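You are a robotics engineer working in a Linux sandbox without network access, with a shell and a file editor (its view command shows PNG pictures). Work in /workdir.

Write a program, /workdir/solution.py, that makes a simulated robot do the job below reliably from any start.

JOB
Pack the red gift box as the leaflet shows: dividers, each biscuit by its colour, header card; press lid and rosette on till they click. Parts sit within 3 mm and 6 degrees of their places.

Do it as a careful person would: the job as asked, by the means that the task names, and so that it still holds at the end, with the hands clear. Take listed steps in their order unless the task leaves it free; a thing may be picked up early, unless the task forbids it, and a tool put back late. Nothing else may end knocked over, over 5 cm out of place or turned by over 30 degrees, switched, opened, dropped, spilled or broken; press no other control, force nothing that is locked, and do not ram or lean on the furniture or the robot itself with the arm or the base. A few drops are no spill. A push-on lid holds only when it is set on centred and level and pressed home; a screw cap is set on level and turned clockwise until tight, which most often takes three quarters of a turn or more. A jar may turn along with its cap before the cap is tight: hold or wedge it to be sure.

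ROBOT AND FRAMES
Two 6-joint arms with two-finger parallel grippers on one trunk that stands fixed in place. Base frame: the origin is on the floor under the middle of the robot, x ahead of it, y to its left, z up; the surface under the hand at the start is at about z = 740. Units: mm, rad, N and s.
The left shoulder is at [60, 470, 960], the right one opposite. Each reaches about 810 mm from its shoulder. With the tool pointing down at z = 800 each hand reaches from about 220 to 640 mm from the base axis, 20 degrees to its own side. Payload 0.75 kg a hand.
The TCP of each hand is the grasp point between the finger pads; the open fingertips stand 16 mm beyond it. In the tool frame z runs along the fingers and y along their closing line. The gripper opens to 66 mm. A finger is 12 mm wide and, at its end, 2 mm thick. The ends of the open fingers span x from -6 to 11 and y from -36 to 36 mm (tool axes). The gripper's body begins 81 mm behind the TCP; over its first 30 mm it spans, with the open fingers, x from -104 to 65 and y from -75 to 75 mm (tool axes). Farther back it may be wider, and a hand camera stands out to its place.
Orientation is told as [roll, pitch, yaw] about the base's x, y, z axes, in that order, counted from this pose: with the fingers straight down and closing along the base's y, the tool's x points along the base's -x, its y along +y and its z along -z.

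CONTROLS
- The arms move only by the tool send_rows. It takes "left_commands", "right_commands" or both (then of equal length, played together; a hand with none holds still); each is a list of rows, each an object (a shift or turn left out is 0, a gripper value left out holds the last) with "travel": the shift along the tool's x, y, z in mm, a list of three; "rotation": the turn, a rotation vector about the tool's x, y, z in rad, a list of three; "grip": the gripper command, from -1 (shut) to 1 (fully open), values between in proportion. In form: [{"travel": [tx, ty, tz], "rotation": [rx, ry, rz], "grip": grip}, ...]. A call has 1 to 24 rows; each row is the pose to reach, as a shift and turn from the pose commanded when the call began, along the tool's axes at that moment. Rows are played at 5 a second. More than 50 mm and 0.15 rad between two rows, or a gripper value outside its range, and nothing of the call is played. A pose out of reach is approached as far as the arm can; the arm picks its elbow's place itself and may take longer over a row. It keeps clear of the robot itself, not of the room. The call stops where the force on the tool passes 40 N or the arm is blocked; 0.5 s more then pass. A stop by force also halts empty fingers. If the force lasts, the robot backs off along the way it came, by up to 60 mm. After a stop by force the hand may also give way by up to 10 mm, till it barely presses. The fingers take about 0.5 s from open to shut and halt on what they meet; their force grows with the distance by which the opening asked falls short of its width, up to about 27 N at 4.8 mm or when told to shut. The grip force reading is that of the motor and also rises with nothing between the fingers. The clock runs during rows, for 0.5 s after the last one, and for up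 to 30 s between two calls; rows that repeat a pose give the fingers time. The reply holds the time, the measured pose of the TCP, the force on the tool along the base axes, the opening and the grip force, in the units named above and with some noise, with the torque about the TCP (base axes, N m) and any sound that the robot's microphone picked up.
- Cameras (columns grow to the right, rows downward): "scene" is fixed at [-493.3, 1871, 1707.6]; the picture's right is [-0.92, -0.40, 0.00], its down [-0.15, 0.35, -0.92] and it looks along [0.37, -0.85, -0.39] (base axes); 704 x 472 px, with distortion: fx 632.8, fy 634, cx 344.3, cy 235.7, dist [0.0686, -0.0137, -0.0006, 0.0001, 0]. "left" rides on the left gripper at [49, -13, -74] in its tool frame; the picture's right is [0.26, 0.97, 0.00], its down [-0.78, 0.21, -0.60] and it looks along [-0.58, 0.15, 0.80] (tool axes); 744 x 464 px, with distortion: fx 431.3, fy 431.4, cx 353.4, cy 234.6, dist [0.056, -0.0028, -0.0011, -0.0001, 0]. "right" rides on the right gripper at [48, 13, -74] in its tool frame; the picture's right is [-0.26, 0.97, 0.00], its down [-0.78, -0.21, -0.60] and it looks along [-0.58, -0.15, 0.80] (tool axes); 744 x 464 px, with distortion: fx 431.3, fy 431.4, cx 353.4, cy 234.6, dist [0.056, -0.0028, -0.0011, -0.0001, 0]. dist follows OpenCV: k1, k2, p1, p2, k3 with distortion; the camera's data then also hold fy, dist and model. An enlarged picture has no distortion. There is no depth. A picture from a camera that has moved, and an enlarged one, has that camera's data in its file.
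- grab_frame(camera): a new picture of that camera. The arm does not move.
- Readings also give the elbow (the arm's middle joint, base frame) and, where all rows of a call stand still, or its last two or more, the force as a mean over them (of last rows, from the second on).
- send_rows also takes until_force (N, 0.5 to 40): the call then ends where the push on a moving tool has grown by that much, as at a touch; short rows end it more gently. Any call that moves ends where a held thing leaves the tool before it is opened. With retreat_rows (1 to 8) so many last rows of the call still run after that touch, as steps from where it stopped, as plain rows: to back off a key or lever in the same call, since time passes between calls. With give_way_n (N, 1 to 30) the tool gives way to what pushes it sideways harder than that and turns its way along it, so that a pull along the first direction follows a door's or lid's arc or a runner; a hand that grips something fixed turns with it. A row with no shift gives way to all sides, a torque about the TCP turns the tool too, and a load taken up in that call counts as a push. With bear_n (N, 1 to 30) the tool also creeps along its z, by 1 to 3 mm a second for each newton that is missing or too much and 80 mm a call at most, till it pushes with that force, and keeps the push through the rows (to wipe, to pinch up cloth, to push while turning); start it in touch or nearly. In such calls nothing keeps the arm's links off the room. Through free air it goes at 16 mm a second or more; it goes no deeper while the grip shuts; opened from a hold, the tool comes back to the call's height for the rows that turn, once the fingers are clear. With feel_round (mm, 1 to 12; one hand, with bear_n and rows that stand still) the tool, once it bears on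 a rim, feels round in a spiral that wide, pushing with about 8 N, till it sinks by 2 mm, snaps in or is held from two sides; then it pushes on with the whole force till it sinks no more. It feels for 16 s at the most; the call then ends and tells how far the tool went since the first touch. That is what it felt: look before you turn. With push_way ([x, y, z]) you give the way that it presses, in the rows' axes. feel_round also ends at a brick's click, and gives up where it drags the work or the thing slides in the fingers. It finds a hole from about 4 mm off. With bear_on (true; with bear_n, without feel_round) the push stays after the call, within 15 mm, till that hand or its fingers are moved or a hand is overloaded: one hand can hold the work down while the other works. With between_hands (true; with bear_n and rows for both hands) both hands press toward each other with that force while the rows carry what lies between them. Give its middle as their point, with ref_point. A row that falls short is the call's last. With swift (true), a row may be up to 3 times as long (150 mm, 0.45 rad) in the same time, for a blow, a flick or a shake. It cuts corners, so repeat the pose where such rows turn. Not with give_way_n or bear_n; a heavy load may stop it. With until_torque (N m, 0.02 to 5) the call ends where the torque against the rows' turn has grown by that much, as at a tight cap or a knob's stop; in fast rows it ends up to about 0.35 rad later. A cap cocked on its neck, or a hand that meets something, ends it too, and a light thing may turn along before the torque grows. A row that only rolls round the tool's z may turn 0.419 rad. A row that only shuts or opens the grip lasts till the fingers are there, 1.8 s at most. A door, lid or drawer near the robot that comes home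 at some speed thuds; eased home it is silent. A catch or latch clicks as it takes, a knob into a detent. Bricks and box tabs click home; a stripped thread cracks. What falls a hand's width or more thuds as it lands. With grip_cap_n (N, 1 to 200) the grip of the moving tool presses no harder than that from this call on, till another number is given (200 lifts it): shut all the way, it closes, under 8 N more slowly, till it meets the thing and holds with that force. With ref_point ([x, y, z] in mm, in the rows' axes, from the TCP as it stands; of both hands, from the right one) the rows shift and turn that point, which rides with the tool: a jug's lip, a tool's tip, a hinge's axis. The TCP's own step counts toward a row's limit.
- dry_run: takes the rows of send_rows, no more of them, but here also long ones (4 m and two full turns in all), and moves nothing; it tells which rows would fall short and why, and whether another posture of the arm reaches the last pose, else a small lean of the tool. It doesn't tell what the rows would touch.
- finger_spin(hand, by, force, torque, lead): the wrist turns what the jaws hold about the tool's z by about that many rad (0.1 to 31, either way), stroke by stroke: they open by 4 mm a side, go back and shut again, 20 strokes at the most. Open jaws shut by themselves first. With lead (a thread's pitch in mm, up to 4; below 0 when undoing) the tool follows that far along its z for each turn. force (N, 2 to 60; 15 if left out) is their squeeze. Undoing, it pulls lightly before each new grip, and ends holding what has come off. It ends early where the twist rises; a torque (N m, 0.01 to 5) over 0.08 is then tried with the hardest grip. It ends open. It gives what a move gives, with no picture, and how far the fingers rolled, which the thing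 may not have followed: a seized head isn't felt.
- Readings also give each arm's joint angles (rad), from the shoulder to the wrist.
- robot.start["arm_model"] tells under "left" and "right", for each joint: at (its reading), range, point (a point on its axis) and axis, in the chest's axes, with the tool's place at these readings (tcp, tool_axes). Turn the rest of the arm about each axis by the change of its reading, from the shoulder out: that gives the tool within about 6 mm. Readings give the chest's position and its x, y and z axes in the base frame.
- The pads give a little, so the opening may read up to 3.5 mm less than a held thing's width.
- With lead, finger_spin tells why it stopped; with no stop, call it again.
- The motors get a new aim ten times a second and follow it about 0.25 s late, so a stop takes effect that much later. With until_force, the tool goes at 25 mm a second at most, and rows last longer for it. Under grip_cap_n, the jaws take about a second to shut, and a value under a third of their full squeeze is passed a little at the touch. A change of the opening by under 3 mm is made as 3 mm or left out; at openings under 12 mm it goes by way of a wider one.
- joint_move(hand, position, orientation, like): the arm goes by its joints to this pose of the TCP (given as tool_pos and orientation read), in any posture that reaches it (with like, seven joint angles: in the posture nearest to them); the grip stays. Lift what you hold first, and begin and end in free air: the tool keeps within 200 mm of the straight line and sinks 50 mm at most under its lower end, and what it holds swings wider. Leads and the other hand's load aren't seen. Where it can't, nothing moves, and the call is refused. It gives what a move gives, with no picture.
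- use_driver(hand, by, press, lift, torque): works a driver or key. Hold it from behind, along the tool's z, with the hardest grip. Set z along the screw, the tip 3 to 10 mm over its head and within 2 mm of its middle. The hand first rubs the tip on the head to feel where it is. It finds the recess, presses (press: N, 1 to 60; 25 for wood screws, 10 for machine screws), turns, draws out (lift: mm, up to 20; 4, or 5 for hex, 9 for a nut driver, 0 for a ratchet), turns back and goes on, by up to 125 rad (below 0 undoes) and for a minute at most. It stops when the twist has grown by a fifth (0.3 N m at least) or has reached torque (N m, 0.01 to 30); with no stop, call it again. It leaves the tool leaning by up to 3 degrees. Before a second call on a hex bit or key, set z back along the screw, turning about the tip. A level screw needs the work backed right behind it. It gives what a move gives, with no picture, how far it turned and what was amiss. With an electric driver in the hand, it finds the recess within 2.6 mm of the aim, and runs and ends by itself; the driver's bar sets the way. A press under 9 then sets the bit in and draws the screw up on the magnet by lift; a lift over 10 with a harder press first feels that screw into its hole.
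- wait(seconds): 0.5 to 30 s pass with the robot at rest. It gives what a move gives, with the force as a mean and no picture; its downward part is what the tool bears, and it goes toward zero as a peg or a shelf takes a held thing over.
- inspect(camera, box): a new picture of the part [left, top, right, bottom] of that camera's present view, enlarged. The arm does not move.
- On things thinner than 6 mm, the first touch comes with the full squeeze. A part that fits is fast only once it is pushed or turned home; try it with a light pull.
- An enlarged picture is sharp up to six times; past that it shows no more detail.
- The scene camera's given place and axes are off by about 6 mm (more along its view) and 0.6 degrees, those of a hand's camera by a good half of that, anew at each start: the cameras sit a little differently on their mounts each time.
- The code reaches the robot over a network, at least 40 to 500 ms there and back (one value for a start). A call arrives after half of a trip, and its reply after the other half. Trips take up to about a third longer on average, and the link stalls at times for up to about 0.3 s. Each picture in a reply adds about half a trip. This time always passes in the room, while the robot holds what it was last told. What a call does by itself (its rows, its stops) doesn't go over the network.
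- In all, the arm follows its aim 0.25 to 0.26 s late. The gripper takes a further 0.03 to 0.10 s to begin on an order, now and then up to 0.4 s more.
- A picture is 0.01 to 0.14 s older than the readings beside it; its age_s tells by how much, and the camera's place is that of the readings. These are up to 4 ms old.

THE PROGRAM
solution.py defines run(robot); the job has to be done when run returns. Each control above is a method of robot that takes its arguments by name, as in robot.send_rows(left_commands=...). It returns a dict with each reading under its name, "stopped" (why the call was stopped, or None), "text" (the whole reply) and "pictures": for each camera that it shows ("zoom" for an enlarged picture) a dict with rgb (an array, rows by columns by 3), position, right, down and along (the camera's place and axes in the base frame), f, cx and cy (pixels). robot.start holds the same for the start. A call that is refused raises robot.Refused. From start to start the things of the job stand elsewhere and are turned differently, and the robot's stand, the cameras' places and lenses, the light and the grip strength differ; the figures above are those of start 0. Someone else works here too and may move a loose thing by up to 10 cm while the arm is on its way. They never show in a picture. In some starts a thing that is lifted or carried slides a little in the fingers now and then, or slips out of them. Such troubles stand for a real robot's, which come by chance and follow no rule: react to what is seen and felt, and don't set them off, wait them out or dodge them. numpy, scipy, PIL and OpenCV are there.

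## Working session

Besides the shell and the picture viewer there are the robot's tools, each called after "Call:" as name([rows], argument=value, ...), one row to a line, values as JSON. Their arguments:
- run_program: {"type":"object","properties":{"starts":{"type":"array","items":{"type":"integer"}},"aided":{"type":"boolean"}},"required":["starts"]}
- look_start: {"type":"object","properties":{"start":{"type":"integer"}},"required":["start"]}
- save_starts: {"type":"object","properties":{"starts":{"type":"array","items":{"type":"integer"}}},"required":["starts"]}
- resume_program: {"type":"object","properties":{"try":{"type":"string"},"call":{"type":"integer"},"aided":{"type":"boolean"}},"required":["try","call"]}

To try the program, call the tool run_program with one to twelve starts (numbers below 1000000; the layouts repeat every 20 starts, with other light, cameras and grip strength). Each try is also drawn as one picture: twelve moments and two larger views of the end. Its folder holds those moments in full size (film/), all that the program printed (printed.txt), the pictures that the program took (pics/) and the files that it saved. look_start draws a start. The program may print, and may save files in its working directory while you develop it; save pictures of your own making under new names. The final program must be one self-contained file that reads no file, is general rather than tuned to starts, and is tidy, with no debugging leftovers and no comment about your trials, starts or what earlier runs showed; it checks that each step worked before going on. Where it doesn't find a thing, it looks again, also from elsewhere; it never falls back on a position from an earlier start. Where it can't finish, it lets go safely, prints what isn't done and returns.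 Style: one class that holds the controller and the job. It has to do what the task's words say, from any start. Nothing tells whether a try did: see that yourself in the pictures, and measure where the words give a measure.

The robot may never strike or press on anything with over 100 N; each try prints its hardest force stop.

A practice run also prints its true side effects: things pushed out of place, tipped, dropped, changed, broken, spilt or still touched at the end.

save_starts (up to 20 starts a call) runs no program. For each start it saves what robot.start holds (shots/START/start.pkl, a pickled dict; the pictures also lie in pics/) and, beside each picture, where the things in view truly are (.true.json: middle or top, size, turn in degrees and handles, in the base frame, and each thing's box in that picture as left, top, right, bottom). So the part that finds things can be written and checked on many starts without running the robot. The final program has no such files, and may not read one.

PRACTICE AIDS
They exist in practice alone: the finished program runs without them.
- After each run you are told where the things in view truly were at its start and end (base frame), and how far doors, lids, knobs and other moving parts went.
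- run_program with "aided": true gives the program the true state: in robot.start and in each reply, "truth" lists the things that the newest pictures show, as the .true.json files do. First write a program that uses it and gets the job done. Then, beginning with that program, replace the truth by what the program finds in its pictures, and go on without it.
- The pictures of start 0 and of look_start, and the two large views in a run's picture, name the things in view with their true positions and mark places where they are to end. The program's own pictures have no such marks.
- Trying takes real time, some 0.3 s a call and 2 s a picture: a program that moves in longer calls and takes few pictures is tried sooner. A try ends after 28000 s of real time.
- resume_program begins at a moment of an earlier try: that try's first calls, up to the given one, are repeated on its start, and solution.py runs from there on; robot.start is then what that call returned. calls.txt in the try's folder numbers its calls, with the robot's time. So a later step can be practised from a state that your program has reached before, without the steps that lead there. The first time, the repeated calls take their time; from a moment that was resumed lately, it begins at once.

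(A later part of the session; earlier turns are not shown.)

```bash
cd /workdir; cat src/vis.py; cat tmp/hooks.py tmp/exp.py tmp/off.py tmp/mg.py
```

```text
# ---------------------------------------------------------------- pictures

def make_view(picture, balance=(1.0, 1.0, 1.0), fingers=()):
    """A picture without distortion, with its camera's data. Each finger is a set of points in the camera's frame."""
    rgb = np.minimum(np.asarray(picture["rgb"], np.float32) * np.float32(balance), np.float32(255 * min(balance)))
    focal, centre = float(picture["f"]), np.array([picture["cx"], picture["cy"]], float)
    if "dist" in picture:
        given = np.array([[focal, 0, centre[0]], [0, picture["fy"], centre[1]], [0, 0, 1]])
        wanted = np.array([[focal, 0, centre[0]], [0, focal, centre[1]], [0, 0, 1]])
        rgb = cv2.undistort(rgb, given, np.asarray(picture["dist"], float), None, wanted)
    axes = Rotation.from_matrix(np.column_stack([picture[k] for k in ("right", "down", "along")]))
    view = Record(rgb=rgb, focal=focal, centre=centre, read=pose(picture["position"], axes.as_matrix()))
    view.free = free_of_robot(view, fingers)
    return view


def free_of_robot(view, fingers):
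    """One where the picture shows neither its margin, nor a finger, nor a large dark patch that reaches in; else zero."""
    hidden = np.zeros(view.rgb.shape[:2], np.uint8)
    for points in fingers:
        cv2.fillConvexPoly(hidden, cv2.convexHull(project(view, points).astype(np.int32)), 1)
    hidden = grow(hidden, 9)
    _, labels, stats, _ = cv2.connectedComponentsWithStats((is_robot(view.rgb) & ~hidden).astype(np.uint8))
    reaching = np.setdiff1d(np.r_[labels[[0, -1]].ravel(), labels[:, [0, -1]].ravel()], 0)
    patches = np.isin(labels, reaching[stats[reaching, cv2.CC_STAT_AREA] > 1000])
    return np.pad(~(hidden | grow(patches, 5))[2:-2, 2:-2], 2).astype(np.float32)


def grow(mask, size):
    return cv2.dilate(mask.astype(np.uint8), np.ones((size, size), np.uint8)) > 0


def white_balance(rgb):
    """Gains that make the table, the commonest light and pale surface, grey."""
    top = rgb.max(-1)
    pale = rgb[(top > 110) & (top < 0.96 * top.max()) & (rgb.min(-1) > 0.65 * top)]
    return np.median(pale.mean(1, keepdims=True) / pale, 0) if len(pale) > 2000 else np.ones(3)


def project(view, points):
    """Pixels of points that are given in the camera's frame."""
    return view.centre + view.focal * points[..., :2] / np.maximum(points[..., 2:], 1.0)


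def sample(image, pixels):
    pixels = np.asarray(pixels, np.float32)
    if not pixels.size:
        return np.zeros(pixels.shape[:2] + image.shape[2:], np.float32)
    return cv2.remap(image, pixels[..., 0], pixels[..., 1], cv2.INTER_LINEAR, borderMode=cv2.BORDER_CONSTANT)


def redness(rgb):
    return (rgb[..., 0] - np.maximum(rgb[..., 1], rgb[..., 2])) / (rgb[..., 0] + 25.0)


def yellowness(rgb):
    return (rgb[..., 1] - rgb[..., 2]) / (rgb[..., 1] + 25.0)


def paleness(rgb):
    return rgb.min(-1) / (rgb.max(-1) + 1.0)


def is_robot(rgb):
    top = rgb.max(-1)
    return (top < 85) & (top - rgb.min(-1) < 0.3 * top + 12)


def is_red(rgb):
    return (redness(rgb) > 0.36) & (yellowness(rgb) < 0.15)


def is_yellow(rgb):
    return (yellowness(rgb) > np.maximum(0.19, 0.12 + 1.1 * redness(rgb))) & (redness(rgb) > -0.03)


def is_gold(rgb):
    """Nearer to yellow than wood is, however pale."""
    return (rgb @ np.float32([-0.6, 1, -0.4]) > 0) & (yellowness(rgb) > 0.09) & (redness(rgb) > -0.03)


def is_wood(rgb):
    return (redness(rgb) > 0.1) & (redness(rgb) < 0.26) & (yellowness(rgb) > 0.16) & (yellowness(rgb) < 0.45)


def is_cream(rgb):
    return (yellowness(rgb) > 0.04) & (paleness(rgb) > 0.62)


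def is_pink(rgb):
    return (yellowness(rgb) < -0.11) & (rgb[..., 0] > 1.12 * rgb[..., 1] + 5) & (redness(rgb) < 0.33)


def is_green(rgb):
    return rgb[..., 1] > 1.1 * np.maximum(rgb[..., 0], rgb[..., 2]) + 4


def is_brown(rgb):
    return (redness(rgb) > 0.19) & (redness(rgb) < 0.42) & (yellowness(rgb) > 0.04) & (yellowness(rgb) < 0.26)


def is_white(rgb):
    return (paleness(rgb) > 0.84) & (rgb.max(-1) > 85)


def red_edge(inside, outside):
    return (redness(inside) > 0.25) & (yellowness(inside) < 0.15) & (redness(inside) > redness(outside) + 0.2) \
        & (outside[..., 1] > inside[..., 1] + 15) & ~is_robot(outside) & ~is_yellow(outside)


def yellow_edge(inside, outside):
    """Near the box, yellow takes on some of its red."""
    return (yellowness(inside) > np.maximum(0.19, yellowness(outside) + 0.09)) & ~is_robot(outside)


def pure_yellow_edge(inside, outside):
    return yellow_edge(inside, outside) & is_yellow(inside)


def ink_edge(inside, outside):
    return (redness(inside) > redness(outside) + 0.08) & (redness(outside) < 0.2) & (yellowness(outside) > 0.03)


def clear_edge(inside, outside):
    return (inside.sum(-1) < outside.sum(-1)) & ~is_robot(inside)


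def icing_edge(test):
    return lambda inside, outside: test(inside) & ~is_robot(outside) & ~test(outside)


def white_edge(inside, outside):
    """In the box, white takes on some of its colours."""
    tinted = (paleness(inside) > 0.6) & (paleness(inside) > paleness(outside) + 0.2)
    return (is_white(inside) | tinted) & ~is_robot(inside) & ~is_robot(outside)


def dark_edge(inside, outside):
    return is_robot(inside) & (outside.sum(-1) > 1.5 * inside.sum(-1) + 40)


# ---------------------------------------------------------------- outlines

def line(start, end, outward, test, bevel=0.0, spacing=3.0):
    """Points on a straight edge, with its direction, its outer side and the test of its colours."""
    start, end = np.asarray(start, float), np.asarray(end, float)
    count = max(2, int(np.linalg.norm(end - start) / spacing))
    points = start + np.outer((np.arange(count) + 0.5) / count, end - start)
    return Record(points=points, along=np.tile(unit(end - start), (count, 1)),
                  outward=np.tile(np.asarray(outward, float), (count, 1)), test=test, bevel=bevel, rough=0.0)


def circle(count):
    angles = np.linspace(0, 2 * np.pi, count, endpoint=False)
    return np.column_stack([np.cos(angles), np.sin(angles), np.zeros(count)])


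def turned(eye, rings, test, rough=0.0):
    """Silhouette of a body that is round about z, give or take rough mm. Each ring has a radius, a height and a rounding."""
    edges, rings = [], np.array(rings, float)
    for outward in np.split(circle(72), 8):
        wide, deep = rings[:, :1] - outward @ eye, eye[2] - rings[:, 1:2]
        radius, height, bevel = rings[np.argmax(np.arctan2(wide, deep) + rings[:, 2:] / np.hypot(wide, deep), 0)].T
        edges.append(Record(points=radius[:, None] * outward + np.outer(height, Z), along=np.cross(Z, outward),
                            outward=outward, test=test, bevel=bevel.mean(), rough=rough))
    return edges


def thin(edge, keep):
    edge.points, edge.along, edge.outward = edge.points[keep], edge.along[keep], edge.outward[keep]


def prism(eye, corners, axis, low, high, test, bevel=0.0, spacing=3.0, trim=0.0, ends=(True, True)):
    """Silhouette of a polygon, counter-clockwise about the axis, that is drawn out along that axis."""
    corners = np.asarray(corners, float)
    following = np.roll(corners, -1, 0)
    normals = unit(np.cross(following - corners, axis))
    facing = np.sum(normals * (eye - corners), 1) > 0
    edges = []
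    for i, (start, end, normal) in enumerate(zip(corners, following, normals)):
        cut = unit(end - start) * trim
        for level, sign, wanted in ((low, -1, ends[0]), (high, 1, ends[1])):
            if wanted and (sign * (eye @ axis - level) > 0) != facing[i]:
                edges.append(line(start + cut + level * axis, end - cut + level * axis,
                                  normal + sign * axis, test, bevel, spacing))
        if facing[i] != facing[i - 1] and high - low > 10:
            edges.append(line(start + (low + trim) * axis, start + (high - trim) * axis,
                              normal + normals[i - 1], test, bevel, spacing))
    return edges


def rectangle(half_x, half_y, middle_x=0.0):
    return [(middle_x + sx * half_x, sy * half_y, 0) for sx, sy in ((1, -1), (1, 1), (-1, 1), (-1, -1))]


# ---------------------------------------------------------------- fitting outlines to pictures

def find_edges(view, edges, placed, reach):
    """Looks across each expected edge point, up to reach mm, for a step between the right colours."""
    points, along, outward = (np.vstack([getattr(e, key) for e in edges]) for key in ("points", "along", "outward"))
    group = np.concatenate([np.full(len(e.points), i) for i, e in enumerate(edges)])
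    bevel, rough = np.array([(e.bevel, e.rough) for e in edges])[group].T
    seen = carry(placed, points)
    scale = view.focal / max(np.median(np.r_[seen[:, 2], placed[2, 3]]), 60.0)
    width = float(np.clip(scale * max(reach, 2.5 * rough.max(initial=0)), 2.0, 70.0))
    pixels = project(view, seen)
    tangent = unit(project(view, carry(placed, points + 0.1 * along)) - pixels)
    normal = tangent[:, ::-1] * (1, -1)
    normal *= np.sign(np.sum(normal * (project(view, carry(placed, points + 0.1 * outward)) - pixels), 1))[:, None]
    pixels = pixels + normal * (bevel * view.focal / np.maximum(seen[:, 2], 1.0))[:, None]
    size = np.array(view.rgb.shape[1::-1])
    shown = (seen[:, 2] > 25) & np.all((pixels > 4) & (pixels < size - 5), 1)
    margin = 5
    steps = np.arange(-2 * int(np.ceil(width)) - margin, 2 * int(np.ceil(width)) + margin + 1) * 0.5
    across = np.clip(pixels, -100, 2000)[:, None] + steps[None, :, None] * normal[:, None]
    profile = sum(sample(view.rgb, across + k * tangent[:, None]) for k in (-1.5, -0.5, 0.5, 1.5)) / 4
    slope = np.linalg.norm(profile[:, 4:] + profile[:, 3:-1] - profile[:, 1:-3] - profile[:, :-4], axis=2) / 2
    before, here, after = (slope[:, margin - 2 + k:slope.shape[1] - margin + 2 + k] for k in (-1, 0, 1))
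    inside, outside = profile[:, :-2 * margin], profile[:, 2 * margin:]
    near_inside = profile[:, 2:-2 * margin + 2]
    good = (here >= before) & (here > after) & (here > 5) & shown[:, None]
    good &= np.all((across > 1) & (across < size - 2), 2)[:, 2 * margin:]
    for test in {e.test for e in edges}:
        rows = np.isin(group, [i for i, e in enumerate(edges) if e.test is test])
        good[rows] &= test(inside[rows], outside[rows]) | test(near_inside[rows], outside[rows])
    offsets = steps[margin:-margin]
    score = np.where(good, here / (1 + (offsets / width) ** 2), 0)
    best = score.argmax(1)
    rows = np.flatnonzero(score.max(1) > 0)
    a, b, c = (s[rows, best[rows]] for s in (before, here, after))
    offset = offsets[best[rows]] + 0.25 * (a - c) / np.minimum(a - 2 * b + c, -1e-6)
    facing = np.column_stack([np.ones(len(points)), np.minimum(outward ** 2, 1)])
    return Record(points=points[rows], normal=normal[rows], bevel=bevel[rows], group=group[rows], width=width,
                  pixels=pixels[rows] + offset[:, None] * normal[rows], rough=scale * rough[rows],
                  facing=facing[rows], expected=(shown & ~is_robot(outside[:, len(offsets) // 2])) @ facing)


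def misses(view, match, placed):
    """By how many pixels the edges that were found lie outside the outline, and how that changes with its pose."""
    seen = carry(placed, match.points)
    error = np.sum((match.pixels - project(view, seen)) * match.normal, 1) - match.bevel * view.focal / seen[:, 2]
    depth = np.sum(match.normal * seen[:, :2], 1) + match.bevel
    slope = np.column_stack([-match.normal, depth / seen[:, 2]]) * view.focal / seen[:, 2:]
    return error, np.hstack([slope, np.cross(seen, slope)])


def fit(layout, mean, doubt, reaches, start=None):
    """Finds the unknowns that lay outlines on pictures.

    layout(unknowns) lists (view, outline, the outline's pose in that camera's frame). The unknowns are
    expected about the mean with the covariance doubt; reaches are the search widths in mm, round by round.
    For each outline the result counts the points expected and hit: all of them, and those that face x, y and z.
    """
    root, count = np.linalg.cholesky(doubt), len(mean)
    state = np.zeros(count) if start is None else np.linalg.solve(root, start - mean)
    information, items = np.eye(count), layout(mean + root @ state)
    for index, reach in enumerate(reaches):
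        if index == 0 or reach > 4:
            nearby = [layout(mean + root @ (state + step)) for step in 1e-3 * np.eye(count)]
            motions = [np.column_stack([small_twist(near[i][2] @ inverse(placed)) / 1e-3 for near in nearby])
                       for i, (_, _, placed) in enumerate(items)]
        matches = [find_edges(view, outline(inverse(placed)[:3, 3]), placed, reach) for view, outline, placed in items]
        for share in (0.6, 0.3, 0.15):
            information, pull = np.eye(count), state.copy()
            for (view, _, placed), match, motion in zip(items, matches, motions):
                error, slope = misses(view, match, placed)
                scale = np.maximum(max(share * match.width, 0.6), 2 * match.rough)
                crowd = 1 + np.bincount(match.group)[match.group] / 4.0
                weight = 1 / (1 + (error / scale) ** 2) ** 2 / (crowd * np.maximum(0.25, 0.3 * scale) ** 2)
                slope = slope @ motion
                information += slope.T @ (slope * weight[:, None])
                pull += slope.T @ (weight * error)
            state = state - np.linalg.solve(information, pull)
            items = layout(mean + root @ state)
    errors = [misses(view, match, placed)[0] for (view, _, placed), match in zip(items, matches)]
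    hits = np.array([(np.abs(error) < max(1.2, 0.4 * match.width) + match.rough) @ match.facing
                     for error, match in zip(errors, matches)])
    return Record(values=mean + root @ state, doubt=root @ np.linalg.solve(information, root.T), items=items,
                  matches=matches, errors=errors, hits=hits, expected=np.array([m.expected for m in matches]),
                  strain=float(state @ state))


# ======== development hooks
import io, pickle, time, traceback, os, sys
np.set_printoptions(precision=2, suppress=True, linewidth=200)
DEV = Record(n=0, calls=0, views=[], job=None, t=0.0, truth=None, quiet=False)
_print = print
def print(*a, **k):
    if DEV.job is None: return _print(*a, **k)
    with open('dev.txt', 'a') as f: _print(*a, **k, file=f)
def draw(view, res=None):
    im = np.clip(view.rgb, 0, 255).astype(np.uint8)[:, :, ::-1].copy()
    for i, (v, outline, placed) in enumerate(res.items if res else []):
        if v is not view: continue
        for e in outline(inverse(placed)[:3, 3]):
            for p in project(v, carry(placed, e.points)):
                if abs(p).max() < 3000: cv2.circle(im, tuple(int(a) for a in p * 8), 6, (255, 255, 0), -1, cv2.LINE_AA, 3)
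        for p, e in zip(res.matches[i].pixels, res.errors[i]):
            cv2.circle(im, tuple(int(a) for a in p * 8), 9, (0, 255, 0) if abs(e) < 1.2 else (255, 0, 255), -1, cv2.LINE_AA, 3)
    return im[::-1, ::-1]
_fit = fit
def fit(*a, **k):
    r = _fit(*a, **k)
    vs = []
    for v, _, _ in r.items:
        if not any(v is w for w in vs): vs.append(v)
    f = sys._getframe(1); who = f.f_code.co_name + '<' + f.f_back.f_code.co_name
    if DEV.job is not None:
        for v in vs: cv2.imwrite('fit_%03d.jpg' % v.n, draw(v, r), [1, 85])
    DEV.fit = 'v%s %d/%d rest %d/%d s%.0f' % (getattr(vs[0], 'n', -1), r.hits[:len(vs),0].sum(), r.expected[:len(vs),0].sum(), r.hits[len(vs):,0].sum(), r.expected[len(vs):,0].sum(), r.strain) + ' %d%%' % (100*np.min((r.hits[:len(vs)].sum(0)+1.5)/(r.expected[:len(vs)].sum(0)+1e-3)))
    if not DEV.quiet and not who.startswith('sight<') and not who.endswith('overlook'): print('   fit', who, DEV.fit)
    return r
class Spy:
    def __init__(s, robot): s._r = robot; s.start = robot.start; s.Refused = robot.Refused
    def __getattr__(s, name):
        def call(**k):
            r = getattr(s._r, name)(**k); DEV.calls += 1; DEV.t = r.get('t', DEV.t)
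            if r.get('truth'): DEV.truth = r['truth']
            DEV.last = r
            if r.get('stopped') or any(w in r['text'].lower() for w in ('sound', 'click', 'thud', 'short', 'hear')): print('   call', DEV.calls, name, 'stopped:', r.get('stopped'), '|', ' '.join(l for l in r['text'].splitlines() if not l.startswith(('left_', 'right_', 'chest', 't:')))[:300])
            return r
        return call
_snap = GiftBoxPacker.snap
def snap(self, arm, *a, **k):
    v = _snap(self, arm, *a, **k); v.n = DEV.n; DEV.n += 1
    if DEV.job is not None:
        cv2.imwrite('view_%03d.png' % v.n, np.clip(v.rgb / arm.balance, 0, 255).round().astype(np.uint8)[:, :, ::-1])
        DEV.views.append(dict(n=v.n, arm=arm.name, joints=v.joints, gap=v.gap, focal=v.focal, centre=v.centre, balance=arm.balance, camera=v.camera,
                              call=DEV.calls, who=sys._getframe(1).f_code.co_name, truth=DEV.truth, state=dump(self)))
    return v
GiftBoxPacker.snap = snap
def wrap(name, after):
    f = getattr(GiftBoxPacker, name, None)
    if f is None: return
    def g(self, *a, **k):
        c = DEV.calls; r = f(self, *a, **k)
        if DEV.job is not None: after(self, r, DEV.calls - c, *a, **k)
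        return r
    setattr(GiftBoxPacker, name, g)
def six(d): return '[%.1f %.1f %.1f | %.1f %.1f %.1f]' % (*d[:3], *np.degrees(d[3:]))
def force(arm): return np.round(DEV.last.get(arm.name + '_ft_force', [0, 0, 0]), 0)
if 1: wrap('settle', lambda s, r, n, arm, goal, *a, **k: print('   settle', n, r, six(difference(s.tool(arm), goal))))
wrap('slide', lambda s, r, n, arm, goal, *a, **k: print('   slide', r, six(difference(s.tool(arm), goal)), force(arm), 'gap %.1f' % arm.gap, 'call', DEV.calls))
wrap('sight', lambda s, r, n, t, *a, **k: print('   sight', r, DEV.fit, 'in box', six(six_of(inverse(s.box()) @ s.where(t))), 'in hand ' + six(difference(t.pose, inverse(DEV.plan.grasp))) if t.arm and hasattr(DEV, 'plan') else ''))
_pick = GiftBoxPacker.pick
def pick(self, plan):
    DEV.plan = plan; g = plan.grasp
    print('PICK', plan.thing.kind.name, plan.thing.colour, plan.arm.name, 'cost %.1f' % plan.cost, 'at', plan.source[:2, 3], 'MEET' if plan.meeting is not None else '', 'to', plan.place[:3, 3], 'offset', g[1, 3], 'tilt %.2f' % np.arccos(-g[2, 2]), 'call', DEV.calls, 'view', DEV.n)
    return _pick(self, plan)
GiftBoxPacker.pick = pick
def show(job):
    B = inverse(job.box())
    print('box', job.box()[:2, 3], 'leaflet', (B @ job.leaflet)[:2, 3], '%.0f' % np.degrees(yaw_of(B @ job.leaflet)))
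    print(' '.join('%s(%.0f %.0f %.0f)' % (t.colour or t.kind.name[:5], *job.where(t)[:2, 3], np.degrees(yaw_of(job.where(t)))) for t in job.things))
def dump(job):
    d = {k: v for k, v in vars(job).items() if k not in ('robot', 'album')}
    lens = [(a.lens.rgb, a.lens.free) for a in job.arms]
    for a in job.arms: a.lens.rgb = a.lens.free = None
    try:
        f = io.BytesIO(); p = pickle.Pickler(f); p.persistent_id = lambda o: o.name if any(o is k for k in KINDS) else None
        p.dump(d); return f.getvalue()
    finally:
        for a, l in zip(job.arms, lens): a.lens.rgb, a.lens.free = l
def restore(job, blob):
    u = pickle.Unpickler(io.BytesIO(blob)); u.persistent_load = lambda n: [k for k in KINDS if k.name == n][0]
    job.clicks = 0; job.failures = []; job.lost = []; vars(job).update(u.load()); job.album = []
    old = getattr(job, 'steps', []); job.steps = leaflet_steps()
    for a, b in zip(old, job.steps):
        b.thing = getattr(a, 'thing', None)
        if getattr(a, 'done', False): b.thing = min((t for t in job.things if t.packed and t.kind is b.kind), key=lambda t: np.linalg.norm((t.pose - b.place)[:3, 3]))
    for a in job.arms: a.lens.rgb = np.zeros((464, 744, 3), np.uint8); a.load = 0.0
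wrap('note', lambda s, r, n, *a: show(s))
wrap('sinks', lambda s, r, n, arm, place, stage: print('   SINKS', stage[0], r, 'height %.1f' % s.height(arm.held, place)))
_close = GiftBoxPacker.close_on
def close_on(self, plan):
    DEV.plan = plan; g = plan.grasp
    if plan.thing.arm: print('TAKE', plan.arm.name, 'cost %.1f' % plan.cost, 'offset', g[1, 3], 'tilt %.2f' % np.arccos(-g[2, 2]), 'call', DEV.calls, 'view', DEV.n)
    return _close(self, plan)
GiftBoxPacker.close_on = close_on
def examined(s, r, n, things):
    for t in things:
        st = min(s.steps, key=lambda st: np.linalg.norm((st.place - t.pose)[:3, 3]) + 99 * (st.kind is not t.kind))
        print('   EXAM', t.colour or t.kind.name, any(t is u for u in r), six(difference(t.pose, st.place)), true_miss(s, t, st.place))
wrap('examine', examined)
wrap('stroke', lambda s, r, n, t, p, shift: print('   STROKE', t.colour, shift, n))
wrap('press', lambda s, r, n, arm: print('   PRESS', n, force(arm)))
wrap('leave', lambda s, r, n, arm, t, place: print('   LEFT', t.colour or t.kind.name, True, six(difference(t.pose, place)), true_miss(s, t, place)))
def steps(job, upto=99):
    for i, step in enumerate(job.steps[:upto]):
        if step.thing is None: job.accomplish(step); mark(job, 'step%d' % i)
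MARKS = {}
def mark(job, name):
    MARKS[name] = (DEV.calls, dump(job)); print('== mark', name, 'call', DEV.calls, 't %.0f' % DEV.t, 'view', DEV.n, 'cpu %.0f' % time.process_time())
def dev_run(robot, body, resume=None):
    if resume:
        job = GiftBoxPacker.__new__(GiftBoxPacker); job.robot = Spy(robot)
        DEV.calls, blob = pickle.load(open('/workdir/runs/%s/log.pkl' % resume[0], 'rb'))[1][resume[1]]; restore(job, blob); DEV.job = job
    else: job = DEV.job = GiftBoxPacker(Spy(robot))
    try: body(job)
    except Exception as e: print(''.join('  %s:%d\n' % (f.name, f.lineno) for f in traceback.extract_tb(e.__traceback__)), repr(e)); _print('EXC', repr(e)[:150])
    MARKS['end'] = (DEV.calls, dump(job))
    pickle.dump((DEV.views, MARKS), open('log.pkl', 'wb'))
    print('calls', DEV.calls, 'views', DEV.n, 'cpu %.0f' % time.process_time())

def true_box():
    T = DEV.truth or []
    T = T.get('things', T) if isinstance(T, dict) else T
    D = [t for t in T if 'divider' in t['name'] and abs(t['centre'][2] - 758) < 1.5]
    B = DEV.job.box(); E = []
    for t in D:
        p = carry(inverse(B), t['centre'])[:2]
        if np.abs(p).max() > 70: continue
        q = np.array([np.sign(p[0]) * 24, 0] if 'long' in t['name'] else [0, np.round(p[1] / 48) * 48]); E.append(p - q)
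    return T, B, (np.mean(E, 0) if len(E) > 2 else None)
def true_miss(job, thing, place):
    T, B, e = true_box()
    C = [carry(inverse(B), t['centre']) - place[:3, 3] for t in T if thing.kind.name in t['name'] and 'centre' in t]
    if e is None or not C: return ''
    c = min(C, key=np.linalg.norm) - np.r_[e, 0]
    return 'TRUE [%.1f %.1f %.1f] %.1f' % (*c, np.linalg.norm(c))
_acc = GiftBoxPacker.accomplish
def accomplish(self, step):
    i = [s is step for s in self.steps].index(True)
    if i == 0 and 'surveyed' not in MARKS: mark(self, 'surveyed')
    if step.thing is None: _acc(self, step); mark(self, 'step%d' % i)
GiftBoxPacker.accomplish = accomplish
def resumed(job):
    job.prepare = lambda: None
    job.all_found = lambda: True
    job.work()
def auto(robot, cases):
    def off(case):
        job = GiftBoxPacker.__new__(GiftBoxPacker); restore(job, pickle.load(open('/workdir/runs/%s/log.pkl' % case[0], 'rb'))[1][case[1]][1])
        return sum(np.linalg.norm((forward(a, a.joints) - read_pose(robot.start, a.name))[:3, 3]) for a in job.arms)
    case = min(cases, key=off); _print(case[:2], 'off %.1f' % off(case))
    dev_run(robot, case[2], case[:2])
def upto(n):
    def body(job):
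        for step in job.steps[:n + 1]: job.accomplish(step)
        for arm in job.arms: job.park(arm)
    return body
def nudge(job):
    biscuits = [step for step in job.steps if step.kind is BISCUIT]
    for side in (1, -1): job.attempt(job.centre_biscuits, [each for each in biscuits if side * each.place[1, 3] > 0])
def trial(job):
    job.prepare(); job.survey(); show(job)
    job.accomplish(job.steps[18])
    step = job.steps[19]; plan = job.choose(step); job.pick(plan); arm, place = plan.arm, plan.place
    job.go(arm, job.goal(arm, place, HOVER)); job.observe(arm, ROSETTE, job.box() @ place)
    job.slide(arm, job.goal(arm, place, 25)); mark(job, 'over')
    variants = {'plain': ((-1, 6),), 'rock2': ROSETTE.stages, 'rock1': ((-1, 6, X, Y),)}
    for k in range(4):
        for name, stages in variants.items():
            job.line_up(arm, place); n = DEV.n
            ok = all(job.sinks(arm, place, stage) for stage in stages)
            _print(name[-1], int(ok), '%.0f' % job.height(arm.held, place), (DEV.n - n) // 2, '%.0f' % np.degrees(difference(arm.held.pose, inverse(plan.grasp))[4]), end=' | ')
            if job.clicks > 1: return
            job.withdraw(arm, 25); job.loosen_box()
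def run(robot): dev_run(robot, trial)
# offline helpers: load a dev run
import subprocess,glob,json
_p=['geo','vis','things','arm']+sorted(f[13:-3] for f in glob.glob('/workdir/src/job*.py'))
exec(compile(''.join(open(f'/workdir/src/{p}.py').read() for p in _p)+open('/workdir/tmp/hooks.py').read(),'lib','exec'))
_d=open('/workdir/tmp/dev.py').read()
exec(_d[_d.index('def sheet'):_d.index('def views_of')]); exec(_d[_d.index('def ortho'):_d.index('def box_model')])
def load(run):
    V,M=pickle.load(open(f'/workdir/runs/{run}/log.pkl','rb')); return V,M
def job_at(blob):
    job=GiftBoxPacker.__new__(GiftBoxPacker); restore(job,blob); job.album=[]; return job
def get_view(run,d,job):
    rgb=cv2.imread(f'/workdir/runs/{run}/view_%03d.png'%d['n'])[:,:,::-1].astype(np.float32)*np.float32(d['balance']); rgb=np.minimum(rgb,np.float32(255*min(d['balance'])))
    v=Record(rgb=rgb,focal=d['focal'],centre=d['centre'],arm=getattr(job,d['arm']),joints=d['joints'],gap=d['gap'],n=d['n'],camera=d['camera'])
    v.free=free_of_robot(v,[carry(inverse(job.mount(v.arm)),(FINGER+v.gap/2*Y)*(1,s,1)) for s in (1,-1)]); return v
def move_to(job,v):
    r={}
    for a in job.arms:
        T=forward(a,v.joints if a is v.arm else a.joints); r[a.name+'_tool_pos']=T[:3,3]; r[a.name+'_orientation']=Rotation.from_matrix(T[:3,:3]@DOWN).as_euler('xyz'); r[a.name+'_ft_force']=[0,0,0]; r[a.name+'_finger_gap']=v.gap if a is v.arm else a.gap
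    job.take(r); v.camera=job.camera(v)
def album(run,first=4):
    V,M=load(run); job=job_at(V[4]['state']); out=[]; seen={'left':0,'right':0}; q=DEV.quiet; DEV.quiet=True
    for d in V[4:]:
        v=get_view(run,d,job); move_to(job,v)
        if d['n']==4: job.box_guess=spot_box([v])[0]
        seen[d['arm']]+=job.sight_box(v,(25,16,10,6,3,1.5,1) if seen[d['arm']]<3 else (12,8,4,2,1)); v.camera=job.camera(v); out.append(v)
    st=job.state.copy()
    for a in job.arms: st[a.flex]=0
    for v in out: v.camera=job.camera(v,st)
    DEV.quiet=q
    return job,[v for v in out if v.n>=first],V
def up(im): return np.clip(im,0,255).astype(np.uint8).transpose(1,0,2)[::-1,::-1,::-1].copy()
import sys,cv2,numpy as np,os
# mg.py cols width rundir n1 n2 ... (fit overlay if there is one; prefix v for the plain view)
cols,w,run=int(sys.argv[1]),int(sys.argv[2]),sys.argv[3]; o=[]
for a in sys.argv[4:]:
    plain=a[0]=='v'; a=a.lstrip('v'); r=[int(x) for x in a.split('-')]
    for n in range(r[0],r[-1]+1):
        f='runs/%s/fit_%03d.jpg'%(run,n)
        if os.path.exists(f) and not plain: im=cv2.imread(f)
        else:
            im=cv2.imread('runs/%s/view_%03d.png'%(run,n))
            if im is None: continue
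            im=im[::-1,::-1]
        im=cv2.resize(im,(w,int(w*.62)),interpolation=cv2.INTER_AREA); cv2.putText(im,str(n),(4,16),0,0.55,(255,128,0),2); o.append(im)
while len(o)%cols: o.append(o[0]*0)
cv2.imwrite('tmp/a.jpg',np.vstack([np.hstack(o[i:i+cols]) for i in range(0,len(o),cols)]),[1,88])
```

```bash
cd /workdir; grep -n "PICK lid" runs/038_start42/dev.txt | head; n=$(grep -n "PICK lid" runs/038_start42/dev.txt | head -1 | cut -d: -f1); sed -n "$n,+70p" runs/038_start42/dev.txt | cut -c1-230
```

```text
431:PICK lid None right cost 2.2 at [ 618.94 -263.25]  to [ 0.   0.  37.5] offset 0.0 tilt 0.45 call 691 view 235
516:PICK lid None right cost 8.3 at [ 618.94 -263.25]  to [ 0.   0.  37.5] offset 0.0 tilt 0.45 call 815 view 284
638:PICK lid None right cost 14.5 at [ 618.94 -263.25]  to [ 0.   0.  37.5] offset 0.0 tilt 0.45 call 1001 view 355
701:PICK lid None right cost 20.5 at [ 618.94 -263.25]  to [ 0.   0.  37.5] offset 0.0 tilt 0.60 call 1105 view 392
788:PICK lid None right cost 26.7 at [ 618.94 -263.25]  to [ 0.   0.  37.5] offset 0.0 tilt 0.30 call 1224 view 443
819:PICK lid None right cost 32.8 at [ 618.94 -263.25]  to [ 0.   0.  37.5] offset 0.0 tilt 0.45 call 1282 view 456
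PICK lid None right cost 2.2 at [ 618.94 -263.25]  to [ 0.   0.  37.5] offset 0.0 tilt 0.45 call 691 view 235
   sight True v235 106/107 rest 0/0 s4 100% in box [173.7 -310.0 9.0 | 0.1 -0.2 -28.8] 
   slide True [0.0 -0.3 0.7 | 0.2 -0.0 -0.2] [-1. -1.  1.] gap 33.7 call 695
   settle 0 True [0.0 -0.3 0.7 | 0.2 -0.0 -0.2]
   slide True [-0.4 -0.8 0.1 | -0.2 0.1 0.0] [ 1.  1. -0.] gap 33.7 call 696
   settle 2 True [-0.2 0.3 0.5 | 0.1 -0.1 0.1]
   slide True [-2.6 -0.4 -8.4 | -0.2 0.8 -0.2] [ 0. -1. -4.] gap 16.6 call 700
   slide True [1.0 1.4 0.1 | 0.2 0.1 -0.0] [ 7. 12.  0.] gap 16.6 call 705
   sight True v236 135/246 rest 351/536 s22 44% in box [0.6 1.7 57.8 | 1.8 1.5 0.5] in hand [-0.5 0.1 0.4 | -2.0 -0.0 0.5]
   slide True [-0.2 -0.3 -1.4 | -0.3 0.3 0.1] [-6. -8. -1.] gap 16.6 call 708
   settle 0 True [-0.2 -0.3 -1.4 | -0.3 0.3 0.1]
   sight True v238 136/231 rest 298/510 s13 49% in box [0.4 -0.8 48.5 | -0.2 0.6 -0.1] in hand [-0.7 0.2 0.8 | -2.2 -0.0 0.9]
   settle 1 True [0.1 0.0 -0.6 | -0.3 0.4 -0.2]
   slide True [1.9 2.6 7.5 | 0.5 -0.4 -0.0] [3. 3. 3.] gap 16.6 call 712
   sight True v240 126/240 rest 283/463 s15 46% in box [0.5 2.5 40.8 | 2.2 -1.2 -0.1] in hand [-1.0 0.3 1.2 | -2.9 -1.8 1.0]
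   SINKS -4 False height 8.8
   slide True [-0.5 -1.2 -9.3 | -0.6 0.5 -0.2] [ 0.  0. -4.] gap 16.6 call 715
   sight False v242 107/221 rest 317/495 s18 33% in box [0.1 0.9 50.4 | 1.6 -0.6 -0.3] in hand [-1.0 0.0 1.2 | -2.9 -1.8 1.0]
Trouble: the lid is not seen in the hand
   slide True [-0.6 -1.0 -10.0 | -0.7 0.4 -0.2] [ 3.  4. -3.] gap 16.6 call 718
   slide True [-0.6 0.0 2.9 | -0.0 0.1 0.2] [-13. -18.  -1.] gap 16.6 call 721
   sight True v244 130/194 rest 286/533 s6 60% in box [0.0 -0.3 60.0 | -2.8 1.3 -0.4] in hand [-0.7 -0.0 1.0 | -1.8 1.0 0.9]
   slide True [0.5 -0.0 -5.9 | -0.0 0.2 -0.3] [10. 15. -3.] gap 16.6 call 724
   settle 4 True [-0.2 0.3 -0.0 | -0.1 -0.1 -0.1]
   sight True v246 135/200 rest 274/490 s27 62% in box [-0.3 1.2 50.5 | 0.2 -0.1 0.7] in hand [-0.6 0.2 0.6 | -2.2 0.4 0.3]
   settle 4 True [0.3 0.4 1.2 | 0.3 -0.2 -0.0]
   slide True [2.2 1.6 10.6 | 0.6 -0.3 -0.4] [-11. -18.   2.] gap 17.0 call 735
   sight True v248 105/204 rest 304/506 s20 35% in box [1.2 1.1 44.2 | -0.5 2.6 -0.1] in hand [-0.2 0.4 0.3 | -3.4 3.0 0.4]
   SINKS -4 False height 11.1
   slide True [-0.1 -0.1 -2.3 | -0.1 0.3 -0.1] [ 7. 11. -1.] gap 17.0 call 738
   sight False v250 84/195 rest 315/531 s6 32% in box [1.3 0.6 60.9 | -0.6 2.8 -0.2] in hand [-0.2 0.0 0.3 | -3.4 3.0 0.4]
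Trouble: the lid is not seen in the hand
   slide True [-0.0 0.1 -1.8 | -0.0 -0.1 0.1] [ 2.  3. -2.] gap 17.0 call 741
   slide True [-0.1 0.3 1.0 | 0.1 -0.1 -0.1] [ 5.  7. -2.] gap 16.6 call 744
   sight True v252 151/227 rest 310/511 s9 55% in box [-0.2 0.9 58.1 | -0.0 -0.2 -0.4] in hand [-0.3 0.3 0.2 | -3.3 3.1 0.4]
   slide True [-0.6 0.7 -0.2 | -0.1 0.0 0.1] [ 1.  1. -1.] gap 16.6 call 747
   settle 0 True [-0.6 0.7 -0.2 | -0.1 0.0 0.1]
   sight False v254 107/225 rest 301/489 s10 32% in box [-0.4 0.5 49.3 | -0.1 0.0 0.1] in hand [-0.3 0.0 0.2 | -3.3 3.1 0.4]
   settle 0 True [-0.4 0.5 -0.2 | -0.1 0.0 0.1]
   slide True [0.3 1.9 8.3 | 0.7 -0.3 0.1] [-2. -2.  2.] gap 16.6 call 750
   sight True v256 116/234 rest 283/455 s10 48% in box [0.6 3.4 41.5 | 2.3 -1.5 0.2] in hand [-1.0 0.2 1.4 | -3.6 1.1 0.7]
   SINKS -4 False height 10.0
   slide True [0.1 -0.4 -1.7 | -0.1 -0.0 -0.1] [-4. -8. -2.] gap 16.6 call 753
   sight True v258 140/236 rest 326/514 s4 43% in box [0.1 2.0 59.4 | 0.0 -0.2 0.1] in hand [-0.3 0.2 0.5 | -3.1 3.5 0.4]
   slide True [-1.2 0.0 -1.2 | -0.2 -0.0 0.2] [ 3.  7. -2.] gap 16.6 call 756
   settle 1 True [0.3 0.2 -0.4 | 0.2 -0.1 -0.1]
   sight False v260 107/234 rest 273/505 s12 30% in box [0.5 0.1 49.1 | 0.2 -0.1 -0.1] in hand [-0.3 0.0 0.5 | -3.1 3.5 0.4]
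   settle 0 True [0.5 0.1 -0.4 | 0.2 -0.1 -0.1]
   slide True [1.1 1.1 7.6 | 0.4 -0.4 -0.2] [-4. -6.  1.] gap 16.6 call 760
   sight True v262 118/219 rest 291/461 s7 51% in box [0.8 1.7 41.0 | 2.1 -2.2 0.3] in hand [-0.9 0.1 1.1 | -3.1 0.9 0.2]
   SINKS -4 False height 10.2
   slide True [-0.7 -0.8 -1.9 | -0.0 0.2 -0.2] [-1. -1. -2.] gap 16.6 call 763
   sight True v264 130/225 rest 347/515 s7 45% in box [-0.4 -0.1 58.8 | 0.0 -0.5 0.4] in hand [-0.2 0.1 0.3 | -2.9 3.5 -0.2]
   slide True [0.2 0.6 1.8 | -0.0 0.2 0.1] [ -8. -12.  -2.] gap 16.6 call 766
   settle 0 True [0.2 0.6 1.8 | -0.0 0.2 0.1]
   sight True v266 119/229 rest 299/483 s5 39% in box [-0.1 1.0 51.0 | 0.4 -0.7 0.4] in hand [-0.3 0.1 0.4 | -2.6 2.5 -0.6]
   settle 7 True [-0.2 -0.3 0.5 | 0.3 -0.3 -0.0]
   slide True [1.1 0.9 6.8 | 0.5 -0.5 0.1] [ -7. -13.   2.] gap 16.6 call 776
   sight True v268 116/225 rest 314/480 s10 48% in box [1.2 0.9 40.1 | 2.2 -2.5 0.7] in hand [-0.8 -0.1 1.0 | -2.7 -0.3 -1.1]
   SINKS -4 False height 10.0
   slide True [0.3 0.7 -3.3 | -0.1 0.1 -0.1] [ 6.  8. -3.] gap 16.6 call 779
   sight True v270 120/231 rest 328/512 s8 40% in box [0.9 1.6 56.3 | 1.2 -0.1 0.8] in hand [-0.6 0.0 0.9 | -3.6 1.9 -0.9]
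   slide True [0.2 -0.1 -0.9 | -0.1 -0.1 0.1] [ 5.  8. -2.] gap 16.6 call 782
   settle 0 True [0.2 -0.1 -0.9 | -0.1 -0.1 0.1]
   sight False v272 113/237 rest 296/516 s10 33% in box [0.3 -0.2 48.6 | -0.1 -0.1 0.1] in hand [-0.6 0.0 0.9 | -3.6 1.9 -0.9]
   settle 0 True [0.3 -0.1 -0.9 | -0.1 -0.1 0.1]
   slide True [0.1 0.7 7.7 | 0.3 -0.2 -0.1] [-4. -4.  2.] gap 16.6 call 785
   sight True v274 112/227 rest 287/460 s8 48% in box [0.9 1.9 41.0 | 2.3 -2.5 0.2] in hand [-1.2 -0.1 1.4 | -3.5 -1.2 -1.0]
   SINKS -4 False height 11.0
   slide True [-0.4 -0.6 -2.1 | 0.0 -0.0 -0.0] [ 4.  8. -1.] gap 16.6 call 788
   sight True v276 141/237 rest 338/520 s9 48% in box [-0.5 0.3 58.6 | 0.0 0.1 0.1] in hand [-0.5 0.1 0.9 | -3.8 2.3 -1.0]
```

```bash
cd /workdir; python tmp/mg.py 2 760 038_start42 238 239 240 241 v240 v241; sed -n 815,860p runs/038_start42/dev.txt | cut -c1-200
```

```text
   slide True [-0.1 -0.5 -0.2 | -0.2 0.0 -0.2] [-2. -1. -2.] gap 16.6 call 1273
   settle 0 True [-0.1 -0.5 -0.2 | -0.2 0.0 -0.2]
   slide True [0.9 0.7 2.5 | 0.0 -0.0 -0.2] [-12.  -4.  -1.] gap 16.6 call 1274
   slide True [-1.1 -0.6 -0.2 | -0.0 0.1 -0.1] [-14.  -7.  -2.] gap 33.7 call 1276
PICK lid None right cost 32.8 at [ 618.94 -263.25]  to [ 0.   0.  37.5] offset 0.0 tilt 0.45 call 1282 view 456
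   sight True v456 136/141 rest 0/0 s17 95% in box [175.3 -308.5 8.7 | -0.5 -0.1 -28.4] 
   slide True [-2.2 0.8 -2.0 | -0.4 0.3 0.2] [-4. -0. -2.] gap 33.7 call 1286
   settle 1 True [-0.3 0.6 -1.1 | -0.2 -0.1 -0.1]
   slide True [-0.6 0.4 1.2 | -0.0 0.1 0.2] [-12.  -3.   0.] gap 33.7 call 1288
   settle 4 True [0.2 0.3 1.1 | -0.1 0.1 0.0]
   slide True [0.6 -0.7 -2.4 | -0.2 0.0 -0.1] [ 8.  1. -3.] gap 16.6 call 1294
   slide True [-1.0 -0.7 -5.5 | -0.3 0.0 -0.0] [ 7.  9. -3.] gap 16.6 call 1298
   sight True v457 164/249 rest 349/457 s13 56% in box [-0.1 -1.2 52.6 | 2.6 0.1 0.4] in hand [0.8 -0.1 -0.3 | -0.6 -2.7 0.0]
   slide True [-0.4 0.2 1.0 | -0.1 -0.2 0.1] [ 1.  0. -0.] gap 16.6 call 1301
   settle 0 True [-0.4 0.2 1.0 | -0.1 -0.2 0.1]
   sight True v459 158/243 rest 324/450 s8 57% in box [-0.1 0.5 50.6 | 0.3 -0.5 1.1] in hand [0.7 -0.2 -0.1 | -0.7 -3.2 -0.9]
   settle 1 True [0.1 -0.4 0.9 | 0.2 -0.1 -0.0]
   slide True [0.7 1.4 5.4 | 0.4 -0.2 -0.1] [-7. -9. -1.] gap 16.6 call 1305
   sight True v461 122/213 rest 309/405 s16 43% in box [0.9 0.2 38.4 | 2.0 -0.0 -0.4] in hand [0.6 -0.3 -0.1 | -0.9 -4.7 -0.3]
   SINKS -4 False height 4.5
   slide True [-0.8 -0.7 -2.6 | -0.0 -0.1 0.1] [14. 16. -1.] gap 16.6 call 1308
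   sight True v463 168/268 rest 362/529 s17 51% in box [-0.2 -1.2 54.3 | 2.0 0.1 -0.5] in hand [0.4 -0.2 0.2 | -0.9 -4.7 0.1]
   slide True [-1.0 -0.5 -0.7 | -0.2 0.3 -0.2] [-4. -6. -2.] gap 16.6 call 1311
   settle 0 True [-1.0 -0.5 -0.7 | -0.2 0.3 -0.2]
   sight True v465 130/229 rest 335/443 s5 43% in box [-1.1 -0.2 49.5 | 0.0 -0.2 0.6] in hand [0.3 -0.2 0.3 | -0.8 -5.0 -0.6]
   settle 2 True [0.2 -0.0 0.7 | 0.2 -0.4 0.1]
   slide True [0.8 1.1 6.5 | 0.4 -0.3 0.4] [-12. -16.   1.] gap 16.6 call 1316
   sight True v467 113/217 rest 314/423 s6 43% in box [0.9 0.9 40.3 | 0.7 -0.2 -0.2] in hand [0.3 -0.2 0.1 | -0.8 -5.4 -0.3]
   SINKS -4 True height 4.4
   call 1321 send_rows stopped: stopped in row 3 (right hand): the force on the tool passed its limit at 40 N (the readings are from after the stop); the commanded pose is now the measured one | right
   call 1322 send_rows stopped: stopped in row 6 (right hand): the force on the tool passed its limit at 41 N (the readings are from after the stop); the commanded pose is now the measured one | right
   PRESS 4 [-6. -7.  2.]
   sight True v469 125/210 rest 311/452 s16 47% in box [-0.3 -0.9 43.7 | 1.3 0.1 0.2] in hand [0.4 -0.2 -0.1 | -1.0 -7.0 -0.6]
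   slide True [-0.1 -0.2 -0.2 | -0.1 -0.1 -0.1] [-11. -15.  -3.] gap 16.6 call 1327
   settle 0 True [-0.1 -0.2 -0.2 | -0.1 -0.1 -0.1]
   sight True v471 137/231 rest 328/446 s7 53% in box [-0.1 -0.1 49.7 | -0.2 0.0 0.0] in hand [0.4 -0.2 0.0 | -1.0 -6.9 -0.7]
   settle 0 True [-0.0 -0.0 0.2 | -0.2 0.0 0.0]
   slide True [1.6 2.2 6.5 | 0.8 -0.4 0.2] [-14. -17.   0.] gap 16.6 call 1330
   sight True v473 128/226 rest 293/422 s17 50% in box [1.1 0.1 39.5 | 1.1 -0.5 0.3] in hand [0.5 -0.3 -0.4 | -0.9 -7.2 -0.5]
   SINKS -4 True height 4.6
   call 1333 send_rows stopped: None | right joints allow a turn about the tool's z of: [3.491, -2.618] heard: snap stops so far: 4, the hardest at 46 N
   PRESS 1 [ -8. -12.  17.]
   sight True v475 223/276 rest 394/528 s10 77% in box [0.3 -0.2 37.0 | 0.1 0.3 0.1] 
   LEFT lid True [0.3 -0.2 -0.5 | 0.1 0.3 0.1] 
== mark step18 call 1339 t 2221 view 477 cpu 178
PICK rosette None left cost 1.7 at [282.94 -39.  ]  to [ 0.  0. 53.] offset 0.0 tilt 0.15 call 1339 view 477
```

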